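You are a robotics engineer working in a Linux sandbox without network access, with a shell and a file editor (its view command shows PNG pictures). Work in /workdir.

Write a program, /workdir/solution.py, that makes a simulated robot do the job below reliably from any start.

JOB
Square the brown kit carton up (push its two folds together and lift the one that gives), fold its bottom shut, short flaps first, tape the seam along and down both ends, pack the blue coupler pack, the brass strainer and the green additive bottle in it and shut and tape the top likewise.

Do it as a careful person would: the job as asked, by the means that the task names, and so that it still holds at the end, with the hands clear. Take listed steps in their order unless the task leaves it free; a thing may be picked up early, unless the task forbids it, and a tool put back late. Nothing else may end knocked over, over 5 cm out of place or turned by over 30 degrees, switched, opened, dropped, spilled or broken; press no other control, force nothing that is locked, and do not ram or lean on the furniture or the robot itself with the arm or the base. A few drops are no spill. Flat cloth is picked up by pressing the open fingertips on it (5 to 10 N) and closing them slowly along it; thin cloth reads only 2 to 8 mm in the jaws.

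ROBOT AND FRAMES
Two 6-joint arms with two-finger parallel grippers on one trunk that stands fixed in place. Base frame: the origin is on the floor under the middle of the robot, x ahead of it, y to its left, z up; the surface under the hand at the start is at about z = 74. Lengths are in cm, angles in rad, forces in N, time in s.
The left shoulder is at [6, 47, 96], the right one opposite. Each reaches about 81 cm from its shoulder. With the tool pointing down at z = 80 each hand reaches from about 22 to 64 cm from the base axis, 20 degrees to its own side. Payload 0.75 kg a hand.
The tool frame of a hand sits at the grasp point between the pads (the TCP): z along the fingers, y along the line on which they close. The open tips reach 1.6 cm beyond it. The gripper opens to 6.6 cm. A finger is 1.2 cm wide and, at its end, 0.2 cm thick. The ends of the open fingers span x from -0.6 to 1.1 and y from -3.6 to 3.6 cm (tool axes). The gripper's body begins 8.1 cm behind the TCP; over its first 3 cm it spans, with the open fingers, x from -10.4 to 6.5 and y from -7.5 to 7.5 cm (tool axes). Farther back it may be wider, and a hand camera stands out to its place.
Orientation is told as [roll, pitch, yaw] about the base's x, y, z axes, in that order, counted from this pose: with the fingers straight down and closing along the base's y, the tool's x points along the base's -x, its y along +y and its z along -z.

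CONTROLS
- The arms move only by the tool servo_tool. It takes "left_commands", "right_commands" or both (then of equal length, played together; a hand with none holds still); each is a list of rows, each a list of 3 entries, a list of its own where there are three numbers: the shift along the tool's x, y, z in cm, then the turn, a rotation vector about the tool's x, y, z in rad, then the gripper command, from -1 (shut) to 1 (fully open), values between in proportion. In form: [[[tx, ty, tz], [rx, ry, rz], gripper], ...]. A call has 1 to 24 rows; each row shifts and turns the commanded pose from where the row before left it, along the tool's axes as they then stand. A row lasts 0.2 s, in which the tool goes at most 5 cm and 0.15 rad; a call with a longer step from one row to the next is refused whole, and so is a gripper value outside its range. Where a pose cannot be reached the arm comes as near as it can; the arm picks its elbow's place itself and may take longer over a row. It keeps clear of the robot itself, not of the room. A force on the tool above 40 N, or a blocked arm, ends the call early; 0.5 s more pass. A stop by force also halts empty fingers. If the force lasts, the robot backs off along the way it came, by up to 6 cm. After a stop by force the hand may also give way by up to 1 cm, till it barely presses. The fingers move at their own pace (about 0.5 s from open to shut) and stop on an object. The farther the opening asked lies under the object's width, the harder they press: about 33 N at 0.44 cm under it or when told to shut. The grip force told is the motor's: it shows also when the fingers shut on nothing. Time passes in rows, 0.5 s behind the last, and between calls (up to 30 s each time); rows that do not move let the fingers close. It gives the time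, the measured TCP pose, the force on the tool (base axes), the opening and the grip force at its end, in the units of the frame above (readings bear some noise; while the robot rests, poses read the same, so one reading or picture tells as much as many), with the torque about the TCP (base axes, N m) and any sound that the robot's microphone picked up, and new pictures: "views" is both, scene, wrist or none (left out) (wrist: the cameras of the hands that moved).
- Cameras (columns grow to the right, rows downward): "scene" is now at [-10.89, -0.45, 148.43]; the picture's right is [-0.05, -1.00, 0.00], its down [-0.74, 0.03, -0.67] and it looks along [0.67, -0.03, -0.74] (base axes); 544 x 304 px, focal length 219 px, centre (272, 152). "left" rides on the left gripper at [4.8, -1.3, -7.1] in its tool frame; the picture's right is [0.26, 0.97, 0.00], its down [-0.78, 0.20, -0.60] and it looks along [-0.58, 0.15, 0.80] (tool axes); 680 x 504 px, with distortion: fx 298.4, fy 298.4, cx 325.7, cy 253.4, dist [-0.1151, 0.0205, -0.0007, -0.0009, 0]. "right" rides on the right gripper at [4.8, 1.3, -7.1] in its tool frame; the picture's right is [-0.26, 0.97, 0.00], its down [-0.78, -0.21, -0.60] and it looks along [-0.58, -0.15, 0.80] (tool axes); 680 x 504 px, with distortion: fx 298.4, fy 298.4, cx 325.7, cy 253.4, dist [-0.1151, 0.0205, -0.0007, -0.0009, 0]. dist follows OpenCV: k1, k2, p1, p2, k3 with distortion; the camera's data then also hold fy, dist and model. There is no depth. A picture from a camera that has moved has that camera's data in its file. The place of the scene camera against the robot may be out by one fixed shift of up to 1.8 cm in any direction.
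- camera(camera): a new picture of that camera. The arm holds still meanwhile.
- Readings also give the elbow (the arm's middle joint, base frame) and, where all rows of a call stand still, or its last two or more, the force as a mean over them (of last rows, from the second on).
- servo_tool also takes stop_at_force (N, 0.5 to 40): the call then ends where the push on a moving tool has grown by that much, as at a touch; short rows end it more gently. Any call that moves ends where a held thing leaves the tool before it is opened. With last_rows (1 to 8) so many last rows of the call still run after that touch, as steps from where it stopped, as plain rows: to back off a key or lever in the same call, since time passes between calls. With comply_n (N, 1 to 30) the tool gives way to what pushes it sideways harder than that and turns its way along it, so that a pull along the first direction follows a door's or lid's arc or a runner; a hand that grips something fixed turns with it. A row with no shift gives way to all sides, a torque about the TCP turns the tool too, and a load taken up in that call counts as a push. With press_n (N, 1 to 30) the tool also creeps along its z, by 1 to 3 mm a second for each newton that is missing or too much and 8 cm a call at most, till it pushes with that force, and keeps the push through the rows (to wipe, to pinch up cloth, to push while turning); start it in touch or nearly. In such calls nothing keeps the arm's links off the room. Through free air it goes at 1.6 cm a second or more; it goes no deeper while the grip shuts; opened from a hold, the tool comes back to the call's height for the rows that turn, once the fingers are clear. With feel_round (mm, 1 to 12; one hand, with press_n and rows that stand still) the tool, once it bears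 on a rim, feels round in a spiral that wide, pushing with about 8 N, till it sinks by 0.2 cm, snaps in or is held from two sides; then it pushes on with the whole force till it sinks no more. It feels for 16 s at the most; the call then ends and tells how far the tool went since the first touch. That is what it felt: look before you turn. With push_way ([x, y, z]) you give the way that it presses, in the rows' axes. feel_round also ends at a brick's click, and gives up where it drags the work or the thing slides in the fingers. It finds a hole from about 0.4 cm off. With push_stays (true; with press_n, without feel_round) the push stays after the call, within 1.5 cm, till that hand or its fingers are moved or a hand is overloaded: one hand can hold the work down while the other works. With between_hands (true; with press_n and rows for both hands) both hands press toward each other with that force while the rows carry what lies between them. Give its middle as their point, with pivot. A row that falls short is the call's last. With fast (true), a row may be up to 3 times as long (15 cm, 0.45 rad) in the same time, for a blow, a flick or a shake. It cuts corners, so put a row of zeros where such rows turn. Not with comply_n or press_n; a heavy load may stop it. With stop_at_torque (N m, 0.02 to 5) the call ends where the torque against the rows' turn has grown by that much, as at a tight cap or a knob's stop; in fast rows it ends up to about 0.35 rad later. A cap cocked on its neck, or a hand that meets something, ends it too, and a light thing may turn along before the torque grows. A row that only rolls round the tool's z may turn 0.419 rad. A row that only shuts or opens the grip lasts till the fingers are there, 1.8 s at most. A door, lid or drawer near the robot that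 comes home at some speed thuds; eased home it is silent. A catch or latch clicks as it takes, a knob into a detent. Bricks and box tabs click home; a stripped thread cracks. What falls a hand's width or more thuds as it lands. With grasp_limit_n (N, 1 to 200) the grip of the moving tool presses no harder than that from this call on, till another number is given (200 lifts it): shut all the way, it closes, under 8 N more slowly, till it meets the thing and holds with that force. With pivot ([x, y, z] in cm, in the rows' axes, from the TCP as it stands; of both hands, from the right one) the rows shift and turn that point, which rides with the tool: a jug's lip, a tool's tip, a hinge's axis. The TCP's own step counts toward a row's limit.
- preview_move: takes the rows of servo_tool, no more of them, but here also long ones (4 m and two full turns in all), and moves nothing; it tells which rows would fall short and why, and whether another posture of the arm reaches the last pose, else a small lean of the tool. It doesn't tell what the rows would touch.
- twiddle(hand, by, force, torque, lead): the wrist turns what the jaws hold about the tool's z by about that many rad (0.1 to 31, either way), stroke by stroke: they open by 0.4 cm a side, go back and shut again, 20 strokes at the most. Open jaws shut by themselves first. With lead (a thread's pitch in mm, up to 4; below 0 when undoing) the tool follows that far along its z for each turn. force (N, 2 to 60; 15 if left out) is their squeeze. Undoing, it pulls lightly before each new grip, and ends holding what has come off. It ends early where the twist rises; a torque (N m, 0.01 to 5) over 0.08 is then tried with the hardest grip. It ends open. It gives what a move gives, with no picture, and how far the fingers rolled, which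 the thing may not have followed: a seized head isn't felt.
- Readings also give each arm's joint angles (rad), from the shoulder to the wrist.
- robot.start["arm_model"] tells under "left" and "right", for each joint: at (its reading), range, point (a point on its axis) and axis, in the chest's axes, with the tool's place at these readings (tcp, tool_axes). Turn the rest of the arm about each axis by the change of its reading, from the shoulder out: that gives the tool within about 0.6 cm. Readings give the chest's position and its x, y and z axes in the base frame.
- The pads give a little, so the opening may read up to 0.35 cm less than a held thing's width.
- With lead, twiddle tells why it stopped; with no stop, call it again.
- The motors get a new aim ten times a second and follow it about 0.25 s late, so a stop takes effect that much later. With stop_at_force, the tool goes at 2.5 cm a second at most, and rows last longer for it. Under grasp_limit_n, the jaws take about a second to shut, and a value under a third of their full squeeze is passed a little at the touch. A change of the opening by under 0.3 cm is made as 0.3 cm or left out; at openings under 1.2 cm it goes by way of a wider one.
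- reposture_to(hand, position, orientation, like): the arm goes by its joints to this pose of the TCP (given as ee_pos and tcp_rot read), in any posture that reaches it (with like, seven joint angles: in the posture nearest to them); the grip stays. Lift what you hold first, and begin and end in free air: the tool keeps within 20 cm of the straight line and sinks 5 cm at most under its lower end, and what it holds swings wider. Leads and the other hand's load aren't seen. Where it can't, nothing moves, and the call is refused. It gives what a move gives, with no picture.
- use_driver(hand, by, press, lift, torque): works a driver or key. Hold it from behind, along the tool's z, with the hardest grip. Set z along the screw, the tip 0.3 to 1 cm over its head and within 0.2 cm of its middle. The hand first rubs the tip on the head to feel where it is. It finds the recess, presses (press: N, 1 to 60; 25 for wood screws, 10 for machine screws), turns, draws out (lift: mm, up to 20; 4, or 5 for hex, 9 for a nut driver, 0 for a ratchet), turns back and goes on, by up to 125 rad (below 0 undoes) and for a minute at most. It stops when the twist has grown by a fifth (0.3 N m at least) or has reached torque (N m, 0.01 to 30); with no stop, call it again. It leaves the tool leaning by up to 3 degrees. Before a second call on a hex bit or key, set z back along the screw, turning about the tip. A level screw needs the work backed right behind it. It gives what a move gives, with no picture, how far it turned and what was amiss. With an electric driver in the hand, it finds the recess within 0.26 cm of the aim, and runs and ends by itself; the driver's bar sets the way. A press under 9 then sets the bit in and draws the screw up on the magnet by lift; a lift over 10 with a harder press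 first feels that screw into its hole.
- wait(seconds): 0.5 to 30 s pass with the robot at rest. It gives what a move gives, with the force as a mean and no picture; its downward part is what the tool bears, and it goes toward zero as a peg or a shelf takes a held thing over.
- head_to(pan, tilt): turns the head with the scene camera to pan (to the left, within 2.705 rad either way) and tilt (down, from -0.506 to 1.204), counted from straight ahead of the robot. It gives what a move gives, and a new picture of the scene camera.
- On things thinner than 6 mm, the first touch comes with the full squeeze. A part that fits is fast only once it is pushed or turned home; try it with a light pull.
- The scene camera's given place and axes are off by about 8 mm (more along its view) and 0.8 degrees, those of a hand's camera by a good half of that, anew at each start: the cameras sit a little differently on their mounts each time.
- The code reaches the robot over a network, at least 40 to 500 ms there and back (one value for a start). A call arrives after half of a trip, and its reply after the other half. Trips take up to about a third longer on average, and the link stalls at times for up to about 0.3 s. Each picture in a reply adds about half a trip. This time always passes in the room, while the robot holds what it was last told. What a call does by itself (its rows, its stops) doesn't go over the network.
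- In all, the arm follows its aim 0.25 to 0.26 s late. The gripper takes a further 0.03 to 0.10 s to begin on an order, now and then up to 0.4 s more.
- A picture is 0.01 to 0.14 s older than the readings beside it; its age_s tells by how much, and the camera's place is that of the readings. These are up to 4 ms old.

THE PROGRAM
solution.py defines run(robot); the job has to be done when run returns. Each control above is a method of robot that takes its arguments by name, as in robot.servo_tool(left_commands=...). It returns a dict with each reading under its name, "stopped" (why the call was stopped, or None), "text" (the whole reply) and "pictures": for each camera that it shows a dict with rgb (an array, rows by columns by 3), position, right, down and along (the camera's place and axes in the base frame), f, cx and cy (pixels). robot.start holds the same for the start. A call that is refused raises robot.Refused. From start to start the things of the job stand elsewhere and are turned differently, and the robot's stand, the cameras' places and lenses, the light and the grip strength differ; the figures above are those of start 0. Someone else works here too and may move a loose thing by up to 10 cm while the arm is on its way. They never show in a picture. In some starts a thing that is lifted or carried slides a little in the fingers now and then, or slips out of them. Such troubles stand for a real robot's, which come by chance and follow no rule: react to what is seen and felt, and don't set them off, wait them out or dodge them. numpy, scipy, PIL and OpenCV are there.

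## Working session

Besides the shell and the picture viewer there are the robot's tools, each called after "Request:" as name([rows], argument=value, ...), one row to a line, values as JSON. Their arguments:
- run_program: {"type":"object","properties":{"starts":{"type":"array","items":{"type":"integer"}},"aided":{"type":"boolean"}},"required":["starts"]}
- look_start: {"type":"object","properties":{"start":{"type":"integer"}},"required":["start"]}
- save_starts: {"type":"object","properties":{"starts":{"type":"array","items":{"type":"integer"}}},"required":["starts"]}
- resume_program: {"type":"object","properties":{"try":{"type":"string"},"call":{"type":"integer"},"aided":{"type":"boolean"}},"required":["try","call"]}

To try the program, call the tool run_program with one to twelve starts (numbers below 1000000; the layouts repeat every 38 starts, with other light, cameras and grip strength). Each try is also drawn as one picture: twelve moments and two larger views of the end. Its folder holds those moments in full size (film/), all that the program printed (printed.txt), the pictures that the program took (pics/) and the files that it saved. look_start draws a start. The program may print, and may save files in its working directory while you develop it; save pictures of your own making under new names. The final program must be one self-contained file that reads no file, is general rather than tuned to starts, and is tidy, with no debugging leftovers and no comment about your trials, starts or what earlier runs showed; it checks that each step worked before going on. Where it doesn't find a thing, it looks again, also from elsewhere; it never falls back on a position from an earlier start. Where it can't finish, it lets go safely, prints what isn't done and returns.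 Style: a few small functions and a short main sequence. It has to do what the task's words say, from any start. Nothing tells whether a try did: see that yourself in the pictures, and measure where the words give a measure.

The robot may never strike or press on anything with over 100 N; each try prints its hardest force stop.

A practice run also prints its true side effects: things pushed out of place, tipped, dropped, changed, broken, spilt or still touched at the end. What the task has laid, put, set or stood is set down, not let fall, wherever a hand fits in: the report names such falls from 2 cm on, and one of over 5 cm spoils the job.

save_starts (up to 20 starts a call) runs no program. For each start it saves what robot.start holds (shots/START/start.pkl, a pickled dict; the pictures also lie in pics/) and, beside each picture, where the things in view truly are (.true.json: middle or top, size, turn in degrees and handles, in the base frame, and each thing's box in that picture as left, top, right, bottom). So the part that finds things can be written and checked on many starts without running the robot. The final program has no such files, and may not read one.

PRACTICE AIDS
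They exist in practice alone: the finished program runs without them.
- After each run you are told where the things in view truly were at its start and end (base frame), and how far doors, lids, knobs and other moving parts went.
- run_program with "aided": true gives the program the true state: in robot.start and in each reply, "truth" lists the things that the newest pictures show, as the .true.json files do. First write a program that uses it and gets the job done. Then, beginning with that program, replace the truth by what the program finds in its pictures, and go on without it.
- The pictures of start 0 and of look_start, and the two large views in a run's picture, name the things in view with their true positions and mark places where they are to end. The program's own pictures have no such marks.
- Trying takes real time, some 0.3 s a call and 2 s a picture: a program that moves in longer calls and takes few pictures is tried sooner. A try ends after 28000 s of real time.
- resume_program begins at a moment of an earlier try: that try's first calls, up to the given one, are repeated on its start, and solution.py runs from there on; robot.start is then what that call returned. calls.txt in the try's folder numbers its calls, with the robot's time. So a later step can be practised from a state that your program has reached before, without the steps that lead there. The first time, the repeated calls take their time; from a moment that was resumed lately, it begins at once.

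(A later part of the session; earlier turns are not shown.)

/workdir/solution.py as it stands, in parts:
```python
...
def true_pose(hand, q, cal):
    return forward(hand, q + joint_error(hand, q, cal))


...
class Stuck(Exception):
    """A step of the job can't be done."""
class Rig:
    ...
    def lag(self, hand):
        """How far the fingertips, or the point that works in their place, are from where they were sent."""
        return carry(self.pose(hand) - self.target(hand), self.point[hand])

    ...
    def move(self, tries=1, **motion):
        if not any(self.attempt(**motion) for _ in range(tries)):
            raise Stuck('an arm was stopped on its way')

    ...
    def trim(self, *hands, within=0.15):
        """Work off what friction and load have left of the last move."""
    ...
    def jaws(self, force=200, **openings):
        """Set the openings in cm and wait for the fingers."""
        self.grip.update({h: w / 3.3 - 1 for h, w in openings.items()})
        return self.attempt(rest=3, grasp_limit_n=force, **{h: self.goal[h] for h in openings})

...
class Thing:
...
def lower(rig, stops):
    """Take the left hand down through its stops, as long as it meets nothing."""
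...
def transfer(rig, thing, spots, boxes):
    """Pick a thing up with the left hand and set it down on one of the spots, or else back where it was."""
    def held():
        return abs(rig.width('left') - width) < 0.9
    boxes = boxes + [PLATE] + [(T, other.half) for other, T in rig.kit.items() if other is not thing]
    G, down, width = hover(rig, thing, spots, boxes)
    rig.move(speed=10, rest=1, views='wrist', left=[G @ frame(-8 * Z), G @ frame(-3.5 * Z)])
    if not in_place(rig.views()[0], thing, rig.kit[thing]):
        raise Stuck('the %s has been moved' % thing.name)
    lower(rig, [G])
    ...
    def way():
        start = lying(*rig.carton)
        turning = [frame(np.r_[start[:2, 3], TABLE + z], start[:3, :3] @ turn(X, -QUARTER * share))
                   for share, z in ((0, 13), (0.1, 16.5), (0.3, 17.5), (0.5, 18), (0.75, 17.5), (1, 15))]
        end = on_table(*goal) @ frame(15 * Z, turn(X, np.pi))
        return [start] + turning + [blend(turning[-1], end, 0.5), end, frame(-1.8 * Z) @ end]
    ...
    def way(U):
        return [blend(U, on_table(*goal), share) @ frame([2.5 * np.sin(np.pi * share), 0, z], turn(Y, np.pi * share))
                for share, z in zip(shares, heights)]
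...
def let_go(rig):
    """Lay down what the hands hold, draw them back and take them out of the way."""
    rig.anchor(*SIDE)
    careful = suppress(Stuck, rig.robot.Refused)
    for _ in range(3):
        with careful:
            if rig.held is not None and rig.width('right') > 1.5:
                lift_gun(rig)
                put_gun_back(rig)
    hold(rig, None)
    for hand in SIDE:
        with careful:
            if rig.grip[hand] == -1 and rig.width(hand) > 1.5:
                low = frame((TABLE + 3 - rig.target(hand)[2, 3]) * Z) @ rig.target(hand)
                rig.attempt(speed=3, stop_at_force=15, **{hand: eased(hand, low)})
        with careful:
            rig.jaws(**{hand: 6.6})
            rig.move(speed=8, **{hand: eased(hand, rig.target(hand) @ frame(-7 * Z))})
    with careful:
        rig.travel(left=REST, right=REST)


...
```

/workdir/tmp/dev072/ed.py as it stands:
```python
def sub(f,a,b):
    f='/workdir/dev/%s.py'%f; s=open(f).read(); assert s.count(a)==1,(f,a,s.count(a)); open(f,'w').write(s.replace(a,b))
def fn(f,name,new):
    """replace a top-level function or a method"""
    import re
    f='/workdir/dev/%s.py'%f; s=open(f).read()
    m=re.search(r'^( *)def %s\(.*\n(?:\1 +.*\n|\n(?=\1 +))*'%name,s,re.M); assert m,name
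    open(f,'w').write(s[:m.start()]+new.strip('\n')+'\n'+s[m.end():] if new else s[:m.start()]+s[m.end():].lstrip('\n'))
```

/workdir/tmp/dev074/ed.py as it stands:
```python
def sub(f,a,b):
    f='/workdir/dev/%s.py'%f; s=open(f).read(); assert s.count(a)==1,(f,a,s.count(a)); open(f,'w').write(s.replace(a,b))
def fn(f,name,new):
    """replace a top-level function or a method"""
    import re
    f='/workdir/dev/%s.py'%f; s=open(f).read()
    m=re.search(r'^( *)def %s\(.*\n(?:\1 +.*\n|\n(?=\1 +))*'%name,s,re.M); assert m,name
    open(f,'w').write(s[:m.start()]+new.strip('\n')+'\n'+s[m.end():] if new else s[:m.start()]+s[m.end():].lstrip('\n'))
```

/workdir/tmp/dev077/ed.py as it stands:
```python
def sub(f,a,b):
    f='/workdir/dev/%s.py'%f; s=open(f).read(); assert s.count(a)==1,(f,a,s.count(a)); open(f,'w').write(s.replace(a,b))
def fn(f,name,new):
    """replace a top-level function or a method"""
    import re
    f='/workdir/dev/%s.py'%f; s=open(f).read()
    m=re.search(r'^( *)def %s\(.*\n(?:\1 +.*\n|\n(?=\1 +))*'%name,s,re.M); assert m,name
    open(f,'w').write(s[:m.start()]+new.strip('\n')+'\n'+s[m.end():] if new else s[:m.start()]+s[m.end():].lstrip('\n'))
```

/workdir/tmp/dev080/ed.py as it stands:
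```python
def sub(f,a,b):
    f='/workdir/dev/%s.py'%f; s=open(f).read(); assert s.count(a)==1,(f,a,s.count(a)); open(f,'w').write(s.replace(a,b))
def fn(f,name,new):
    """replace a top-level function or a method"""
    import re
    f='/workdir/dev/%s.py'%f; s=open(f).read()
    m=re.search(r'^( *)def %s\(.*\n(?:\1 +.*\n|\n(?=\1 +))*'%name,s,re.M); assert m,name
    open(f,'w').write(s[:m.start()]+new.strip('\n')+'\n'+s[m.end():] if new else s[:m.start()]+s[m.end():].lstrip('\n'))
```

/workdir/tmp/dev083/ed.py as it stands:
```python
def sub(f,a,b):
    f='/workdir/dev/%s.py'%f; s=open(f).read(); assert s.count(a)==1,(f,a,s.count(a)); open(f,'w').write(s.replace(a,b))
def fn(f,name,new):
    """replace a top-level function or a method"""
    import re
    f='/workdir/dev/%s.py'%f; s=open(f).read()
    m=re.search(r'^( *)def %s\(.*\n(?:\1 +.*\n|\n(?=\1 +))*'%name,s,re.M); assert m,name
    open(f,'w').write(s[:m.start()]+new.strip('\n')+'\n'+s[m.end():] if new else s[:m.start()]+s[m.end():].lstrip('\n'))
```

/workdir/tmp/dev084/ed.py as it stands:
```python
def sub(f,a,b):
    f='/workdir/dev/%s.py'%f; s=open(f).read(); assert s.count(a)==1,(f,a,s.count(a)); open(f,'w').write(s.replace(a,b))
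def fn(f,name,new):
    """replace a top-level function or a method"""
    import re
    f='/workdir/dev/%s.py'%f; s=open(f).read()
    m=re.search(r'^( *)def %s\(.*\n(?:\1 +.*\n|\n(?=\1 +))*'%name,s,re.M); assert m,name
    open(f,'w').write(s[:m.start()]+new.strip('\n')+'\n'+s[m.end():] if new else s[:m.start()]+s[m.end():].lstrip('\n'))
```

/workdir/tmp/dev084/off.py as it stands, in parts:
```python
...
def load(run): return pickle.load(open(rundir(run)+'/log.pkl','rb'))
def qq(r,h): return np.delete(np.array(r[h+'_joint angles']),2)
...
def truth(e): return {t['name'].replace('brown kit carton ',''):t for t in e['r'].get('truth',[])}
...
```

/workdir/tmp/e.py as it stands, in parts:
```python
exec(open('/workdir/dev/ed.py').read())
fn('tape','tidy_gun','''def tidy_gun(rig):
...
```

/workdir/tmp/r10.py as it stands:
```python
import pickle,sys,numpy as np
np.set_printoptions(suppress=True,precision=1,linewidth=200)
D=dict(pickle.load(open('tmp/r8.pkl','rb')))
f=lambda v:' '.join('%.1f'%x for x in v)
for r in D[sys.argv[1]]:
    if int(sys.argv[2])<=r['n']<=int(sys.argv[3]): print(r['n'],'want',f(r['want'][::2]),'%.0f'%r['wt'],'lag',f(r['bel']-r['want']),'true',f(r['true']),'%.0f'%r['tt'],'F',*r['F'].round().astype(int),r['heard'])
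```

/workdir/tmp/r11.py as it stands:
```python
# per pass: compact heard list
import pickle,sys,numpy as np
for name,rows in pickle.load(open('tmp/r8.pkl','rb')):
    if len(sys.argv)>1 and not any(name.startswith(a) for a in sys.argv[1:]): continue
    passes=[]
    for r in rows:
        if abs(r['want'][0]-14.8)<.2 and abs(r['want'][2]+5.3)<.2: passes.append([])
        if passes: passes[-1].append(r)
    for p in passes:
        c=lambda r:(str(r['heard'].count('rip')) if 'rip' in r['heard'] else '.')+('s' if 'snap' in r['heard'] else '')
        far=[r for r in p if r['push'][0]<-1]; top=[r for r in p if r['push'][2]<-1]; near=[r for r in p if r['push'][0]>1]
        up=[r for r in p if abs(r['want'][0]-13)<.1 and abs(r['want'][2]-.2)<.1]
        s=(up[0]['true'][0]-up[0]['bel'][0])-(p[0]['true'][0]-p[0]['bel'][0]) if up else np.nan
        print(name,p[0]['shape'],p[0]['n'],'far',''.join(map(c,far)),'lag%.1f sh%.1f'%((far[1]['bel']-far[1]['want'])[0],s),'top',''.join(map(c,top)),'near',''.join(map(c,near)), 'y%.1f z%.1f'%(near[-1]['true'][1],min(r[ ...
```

```bash
cd /workdir; python tmp/r8.py 'runs/084*' && python tmp/r11.py; python tmp/r10.py 84.212 362 398; sed -n 290,312p runs/084_start231/calls.txt | cut -c1-160
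```

```text
84.206 e 164 far 12 lag-1.8 sh0.3 top 11.1.2.2.2 near 11.1..s y-0.8 z-5.9
84.206 r 345 far 12 lag-2.0 sh0.4 top 11.1.2.2.1 near 11..1s2s..s y0.7 z-6.0
84.212 e 157 far 11 lag-2.2 sh0.3 top 11.1.2.2.2 near .1...1....s y0.6 z-6.6
84.212 r 347 far 11 lag-2.3 sh-0.1 top 11.1.2.2.1 near .1................... y-1.7 z-6.5
84.212 r 446 far 11 lag-2.1 sh-0.1 top 1s1.1.2.2.1 near .1.2s..s y-0.1 z-6.6
84.218 e 162 far 1..2 lag-2.3 sh0.5 top 11.1.211.2 near .1.1..s y0.6 z-6.5
84.218 r 351 far 2s1 lag-2.3 sh0.3 top 11.1.2.2.1 near .1...2s..s y0.9 z-6.2
84.220 e 166 far .2 lag-2.1 sh0.4 top 11.1.2.2.2 near 1.11..s y-1.0 z-5.6
84.220 r 346 far 12s lag-2.0 sh0.2 top 11.1.2.2.2 near 11.2s..s y-0.4 z-6.0
84.221 e 151 far 11 lag-2.1 sh0.2 top 11.1.2.2.2 near 1.11..s y-0.6 z-5.6
84.221 r 331 far 12 lag-1.9 sh0.4 top 11.1.2.2.1 near 1.111s.s y-0.8 z-5.5
84.231 e 166 far 12 lag-1.9 sh0.2 top 1111.2.2.1 near .111..s y-0.4 z-5.8
84.231 r 379 far 12 lag-1.9 sh0.0 top 11.1.2.1.1 near 1.111s.s y-0.1 z-5.9
84.232 e 159 far 13 lag-1.8 sh0.3 top .1.1.2.2.1 near .111...s y-0.4 z-5.3
84.232 r 340 far 12 lag-1.7 sh0.1 top 11.1.2.2.1 near 1..22s..s y0.5 z-5.6
84.233 e 165 far 12 lag-1.8 sh0.3 top 11.1.2.2.2 near 1.11..s y-0.4 z-5.4
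84.233 r 343 far 12 lag-1.9 sh0.3 top 11.1.2.2.1 near 1.111s.s y-0.0 z-5.6
84.234 e 172 far 12 lag-1.7 sh0.4 top 11.1.2.2.2 near 1.11..s y-1.1 z-5.0
84.234 r 357 far 12 lag-1.8 sh0.1 top 11.1.2.2.1 near 1..2..s y-0.2 z-5.2
84.235 e 157 far .2 lag-1.8 sh0.3 top 1111.2.2.1 near .111..s y-1.0 z-5.4
84.235 r 338 far 12 lag-2.1 sh0.0 top 11.1.2.2.1 near .1111s.s y-0.6 z-5.7
362 want -6.5 1.1 30 lag 0.3 -0.1 0.1 true -5.9 -0.2 1.2 32 F 2 -5 1 rip, rip
363 want -6.5 1.1 30 lag 0.3 -0.0 0.2 true -6.0 -0.1 1.2 32 F 3 -5 2 
364 want -11.4 1.1 46 lag -0.1 -0.0 -0.0 true -11.3 0.0 1.2 48 F 3 -4 0 rip
365 want -12.2 1.4 48 lag -0.2 -0.0 0.4 true -12.2 0.2 1.8 49 F 3 -5 -4 
366 want -14.1 -1.3 68 lag -0.2 -0.1 0.5 true -14.3 0.4 -0.6 69 F -3 4 -4 
367 want -13.4 -1.2 68 lag 0.7 -0.3 0.0 true -12.9 0.3 -1.4 69 F -8 5 -5 
368 want -12.5 -1.2 68 lag 0.7 -0.2 0.1 true -12.9 0.2 -2.1 67 F -10 5 -6 rip
369 want -12.5 -2.3 67 lag 0.8 -0.3 0.3 true -13.0 -0.1 -3.2 65 F -6 3 -4 
370 want -12.5 -5.1 64 lag 0.9 -0.3 0.3 true -13.1 -0.1 -6.1 62 F -6 2 -3 
371 want -13.3 -5.1 64 lag 0.1 -0.1 0.8 true -14.6 0.1 -5.4 61 F 4 -4 -5 
372 want -13.3 -2.3 67 lag -0.0 -0.2 0.5 true -14.7 1.0 -2.9 63 F 5 -5 -4 
373 want -12.5 -2.3 67 lag 1.2 -0.4 0.3 true -13.0 0.4 -3.8 63 F -8 4 -6 
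374 want -12.5 -5.1 64 lag 1.4 -0.4 0.8 true -13.1 0.1 -6.1 60 F -7 3 -5 
375 want -13.3 -5.1 64 lag 0.2 -0.1 0.6 true -15.0 0.6 -6.2 58 F 4 -6 -3 
376 want -13.3 -2.3 67 lag 0.2 -0.3 -0.4 true -15.0 -1.4 -4.3 61 F -4 5 -6 
377 want -12.5 -2.3 67 lag 1.4 -0.4 0.1 true -13.0 -1.6 -4.0 63 F -7 6 -6 
378 want -12.5 -5.1 64 lag 1.6 -0.3 0.5 true -13.0 -1.7 -6.3 60 F -5 2 -4 
379 want -13.3 -5.1 64 lag 0.1 -0.0 0.6 true -15.4 -1.5 -6.3 57 F 5 -4 -3 
380 want -13.3 -2.3 67 lag 0.0 -0.1 0.6 true -15.3 0.9 -3.5 61 F 2 -3 -3 
381 want -12.5 -2.3 67 lag 1.5 -0.3 0.3 true -13.1 0.7 -4.1 63 F -9 7 -5 
382 want -12.5 -5.1 64 lag 1.7 -0.4 0.7 true -13.1 0.2 -6.3 61 F -6 5 -6 
383 want -13.3 -5.1 64 lag 0.2 -0.1 0.7 true -15.5 0.5 -6.3 57 F 3 -4 -3 
384 want -13.3 -2.3 67 lag 0.0 -0.2 -0.3 true -15.6 -3.1 -4.6 60 F -5 5 -7 
385 want -12.5 -2.3 67 lag 1.7 -0.5 0.2 true -13.1 -3.2 -4.2 62 F -7 6 -7 
386 want -12.5 -5.1 64 lag 1.9 -0.6 0.5 true -13.0 -3.5 -6.5 59 F -2 0 -4 
387 want -13.3 -5.1 64 lag 0.1 -0.1 0.5 true -15.6 -2.9 -6.5 57 F 5 -4 -4 snap
388 want -13.3 -2.3 67 lag -0.1 -0.2 0.5 true -15.7 -1.2 -3.8 59 F 4 -6 -4 
389 want -12.5 -2.3 67 lag 1.7 -0.4 0.2 true -13.1 -1.5 -4.2 62 F -5 3 -6 
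390 want -12.5 -5.1 64 lag 1.8 -0.4 0.7 true -13.1 -1.6 -6.4 59 F -3 4 -4 
391 want -12.5 -5.0 50 lag 1.7 -0.2 0.2 true -13.5 -1.5 -6.3 45 F -4 6 -6 
392 want -12.5 -4.8 43 lag 2.1 -0.2 0.2 true -13.1 -1.5 -5.7 40 F -3 5 -5 
393 want -12.7 -4.5 37 lag 2.2 -0.3 0.2 true -13.5 -1.6 -5.2 34 F -4 6 -4 
394 want -12.7 -3.8 37 lag 2.1 -0.6 -0.1 true -13.7 -1.7 -4.9 33 F -3 0 -7 
395 want -12.5 -3.5 50 lag 2.1 -0.4 1.0 true -13.1 -1.4 -4.0 45 F 2 -5 -4 
396 want -12.7 -3.2 38 lag 2.2 -0.4 0.2 true -13.7 -1.6 -4.1 34 F -6 5 -6 
397 want -13.1 -3.0 28 lag 2.3 -0.4 -0.0 true -14.0 -1.7 -3.6 24 F -6 7 -6 
290 683.4 s servo_tool
291 684.7 s servo_tool
292 686.0 s servo_tool
293 687.2 s servo_tool
294 689.1 s servo_tool
295 695.1 s servo_tool
296 697.9 s servo_tool
297 699.3 s servo_tool
298 700.6 s servo_tool
299 701.9 s servo_tool
300 703.5 s servo_tool
301 704.6 s reposture_to
302 705.8 s reposture_to
303 706.9 s reposture_to
304 707.9 s reposture_to
305 709.6 s servo_tool
306 710.7 s reposture_to
307 711.8 s reposture_to
308 713.7 s servo_tool
309 715.5 s servo_tool
310 717.3 s servo_tool
311 719.2 s servo_tool
312 721.1 s servo_tool
```

```bash
cd /workdir && sed -n 968,974p solution.py; python - <<'E'
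exec(open('/workdir/dev/off.py').read())
np.set_printoptions(suppress=True,precision=1,linewidth=200)
for e in load('84.231')[1:]:
    if 283<=e['n']<=316:
        r=e['r']; t=truth(e); st=e['rig']
        if 'left_joint angles' not in r: continue
        T=true_pose('left',qq(r,'left'),st['cal']['left']); W=true_pose('left',st['goal']['left'],st['cal']['left'])
        b=t.get('green additive bottle'); c=t.get('brown kit carton')
        print(e['n'],'tcp',T[:3,3],'lag',T[:3,3]-W[:3,3],'F',np.round(r['left_wrist_force']),'w',r['left_grip_width'],'bottle',b and b['centre'],c and c['centre'][:2],r.get('heard','')[:8])
E
```

```text
        lower(rig, way[-3:] + [down])
    except Stuck:
        if held():
            rig.move(speed=10, left=way_over(G, rig.target('left'), hand_points(6.6) + 4 * Z, boxes)[::-1])
            lower(rig, [G])
            rig.jaws(left=6.6)
            raise
283 tcp [33.6 35.7 88.1] lag [ 0.2 -0.1  0.1] F [ 3. -2. -1.] w 6.55 bottle [34.4, 36.6, 77.9] [34.5, -9.1] 
284 tcp [34.6 36.1 82.6] lag [ 0.1 -0.  -0. ] F [ 1. -0.  2.] w 6.55 bottle [34.4, 36.6, 77.9] [34.5, -9.1] 
285 tcp [35.3 36.1 79.1] lag [ 0.2 -0.  -0.1] F [-1.  0.  2.] w 6.55 bottle [34.4, 36.6, 77.9] [34.5, -9.1] 
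286 tcp [35.3 36.2 79. ] lag [ 0.2  0.1 -0.2] F [-2.  0.  5.] w 3.09 bottle [34.4, 36.7, 77.9] [34.5, -9.1] 
287 tcp [37.5  2.1 97.8] lag [0.1 0.1 0.1] F [-5.  8. -5.] w 3.09 bottle [36.8, 2.2, 96.2] [34.5, -9.1] 
288 tcp [37.9  1.8 92.7] lag [ 0.4 -0.1  0. ] F [-4.  9. -2.] w 3.09 bottle [37.2, 2.0, 91.1] [34.5, -9.1] 
289 tcp [37.8  2.  87.5] lag [0.4 0.1 0. ] F [ 0. -0.  1.] w 3.09 bottle [37.1, 2.2, 85.9] [34.5, -9.1] 
290 tcp [37.9  1.9 82.5] lag [0.4 0.  0.2] F [-0.  0.  1.] w 3.1 bottle [37.2, 2.2, 80.2] [34.5, -9.1] 
291 tcp [37.7  2.1 82. ] lag [ 0.2  0.2 -0.3] F [ 3. -5. -1.] w 3.09 bottle [37.0, 2.3, 79.7] [34.5, -9.1] 
292 tcp [37.3  1.8 82. ] lag [-0.1 -0.1 -0.3] F [ 3. -5. -2.] w 3.09 bottle [36.7, 2.1, 79.7] [34.5, -9.1] 
293 tcp [37.5  2.  81.9] lag [ 0.   0.1 -0.3] F [ 4. -8. -2.] w 3.09 bottle [36.8, 2.3, 79.6] [34.5, -9.1] 
294 tcp [37.9  1.9 80.7] lag [ 0.4 -0.   1. ] F [-2.  3.  8.] w 3.1 bottle [37.2, 2.0, 78.4] [34.5, -9.1] 
295 tcp [36.1 26.6 88.6] lag [ 0.3 -0.  -0.1] F [ 1. -1. -1.] w 3.09 bottle [35.2, 27.0, 86.3] [34.5, -9.1] 
296 tcp [35.3 36.  82. ] lag [ 0.3 -0.2  0.3] F [ 3. -2. -1.] w 2.98 bottle [35.0, 36.0, 78.2] [34.5, -9.1] 
297 tcp [35.3 36.  82. ] lag [ 0.3 -0.2  0.3] F [-2. -4. 19.] w 2.98 bottle [35.0, 36.0, 78.2] [34.5, -9.1] 
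298 tcp [35.3 35.9 82. ] lag [ 0.2 -0.2  0.3] F [ 2. -4. 19.] w 2.97 bottle [35.0, 36.0, 78.2] [34.5, -9.1] 
299 tcp [35.3 36.  82. ] lag [ 0.2 -0.2  0.3] F [ 4. -4. 20.] w 2.97 bottle [35.0, 36.0, 78.2] [34.5, -9.1] 
300 tcp [36.1 36.  81.9] lag [ 1.1 -0.2  2.7] F [ 1. -0.  5.] w 3.03 bottle [35.8, 35.9, 78.2] [34.5, -9.1] 
301 tcp [36.1 36.  82. ] lag [-0.   0.   0.1] F [-1.  1.  0.] w 3.03 bottle [35.8, 35.9, 78.2] [34.5, -9.1] 
302 tcp [36.1 36.  82. ] lag [-0.   0.   0.1] F [-1. -0. -2.] w 3.01 bottle [35.8, 35.9, 78.2] [34.5, -9.1] 
303 tcp [36.2 35.9 82. ] lag [ 0.1 -0.   0. ] F [ 0.  0. -3.] w 3.01 bottle [35.8, 35.9, 78.2] [34.5, -9.1] 
304 tcp [36.2 35.9 82. ] lag [ 0.1 -0.   0. ] F [-0.  0. -2.] w 3.01 bottle [35.8, 35.9, 78.2] [34.5, -9.1] 
305 tcp [36.4 35.9 81.9] lag [ 0.3 -0.   4.9] F [-0. -1.  2.] w 3.01 bottle [36.1, 35.9, 78.2] [34.5, -9.1] 
306 tcp [36.3 36.  81.9] lag [-0.  0. -0.] F [ 0. -0.  1.] w 3.01 bottle [36.1, 35.9, 78.2] [34.5, -9.1] 
307 tcp [36.3 35.9 81.9] lag [-0.  0. -0.] F [-1.  0.  2.] w 3.01 bottle [36.1, 35.9, 78.2] [34.5, -9.1] 
308 tcp [36.3 35.9 82. ] lag [-0.  -0.   0.1] F [-0. -0. -0.] w 6.6 bottle [36.0, 34.7, 77.9] [34.5, -9.1] 
309 tcp [34.9 36.  88.8] lag [ 0. -0.  0.] F [ 0. -0. -2.] w 6.6 bottle [36.0, 34.7, 77.9] [34.5, -9.1] 
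310 tcp [34.8 36.  88.9] lag [-0.  -0.1  0.1] F [ 0. -1. -3.] w 6.6 bottle [36.0, 34.7, 77.9] [34.5, -9.1] 
311 tcp [34.9 36.  89. ] lag [ 0.  -0.1  0.2] F [ 1.  0. -3.] w 6.6 bottle [36.0, 34.7, 77.9] [34.5, -9.1] 
312 tcp [ 39.1  42.7 106.6] lag [-0.1 -0.  -0.1] F [-0. -0. -2.] w 6.6 bottle [36.0, 34.7, 77.9] [34.5, -9.1] 
314 tcp [ 39.1  42.8 106.9] lag [-0.   0.   0.2] F [-1. -2. -1.] w 6.6 bottle [36.0, 34.7, 77.9] [34.5, -9.1] 
```

```bash
cd /workdir && python - <<'E'
exec(open('dev/ed.py').read())
fn('pick','lower','''def lower(rig, stops, slack):
    """Take the left hand down through its stops, as long as nothing holds it up by more than the slack."""
    for stop in stops:
        if stop is stops[-1]:
            rig.trim('left')
        rig.move(speed=4 if stop is stops[-1] else 7, rest=1, left=stop)
        if rig.lag('left')[2] > slack:
            raise Stuck('the hand meets something on its way down')
''')
sub('pick',"""    lower(rig, [G])
    rig.jaws(force=13""","""    lower(rig, [G], 0.9)
    rig.jaws(force=13""")
sub('pick',"lower(rig, way[-3:] + [down])","lower(rig, way[-3:] + [down], 1.5)")
sub('pick',"""            lower(rig, [G])
            rig.jaws(left=6.6)
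            raise
""","""            raise
""")
sub('pick',"set it down on one of the spots, or else back where it was.","set it down on one of the spots, or else carry it back.")
sub('tape',"TABLE + 3 - rig.target","TABLE + 2 - rig.target")
E
./final && python -m pyflakes solution.py 2>&1 | head; wc -l solution.py; grep -n "truth\|pickle\|open(" solution.py; cp solution.py tmp/final085.py; cp -r dev tmp/dev085
```

```text
 1644 10642 78283 solution.py
python3.13: No module named pyflakes
1644 solution.py
1082:def break_open(rig):
1143:        raise_walls(rig, break_open(rig) if angle < 12 else catch_folds(rig, angle), max(angle, 7))
```

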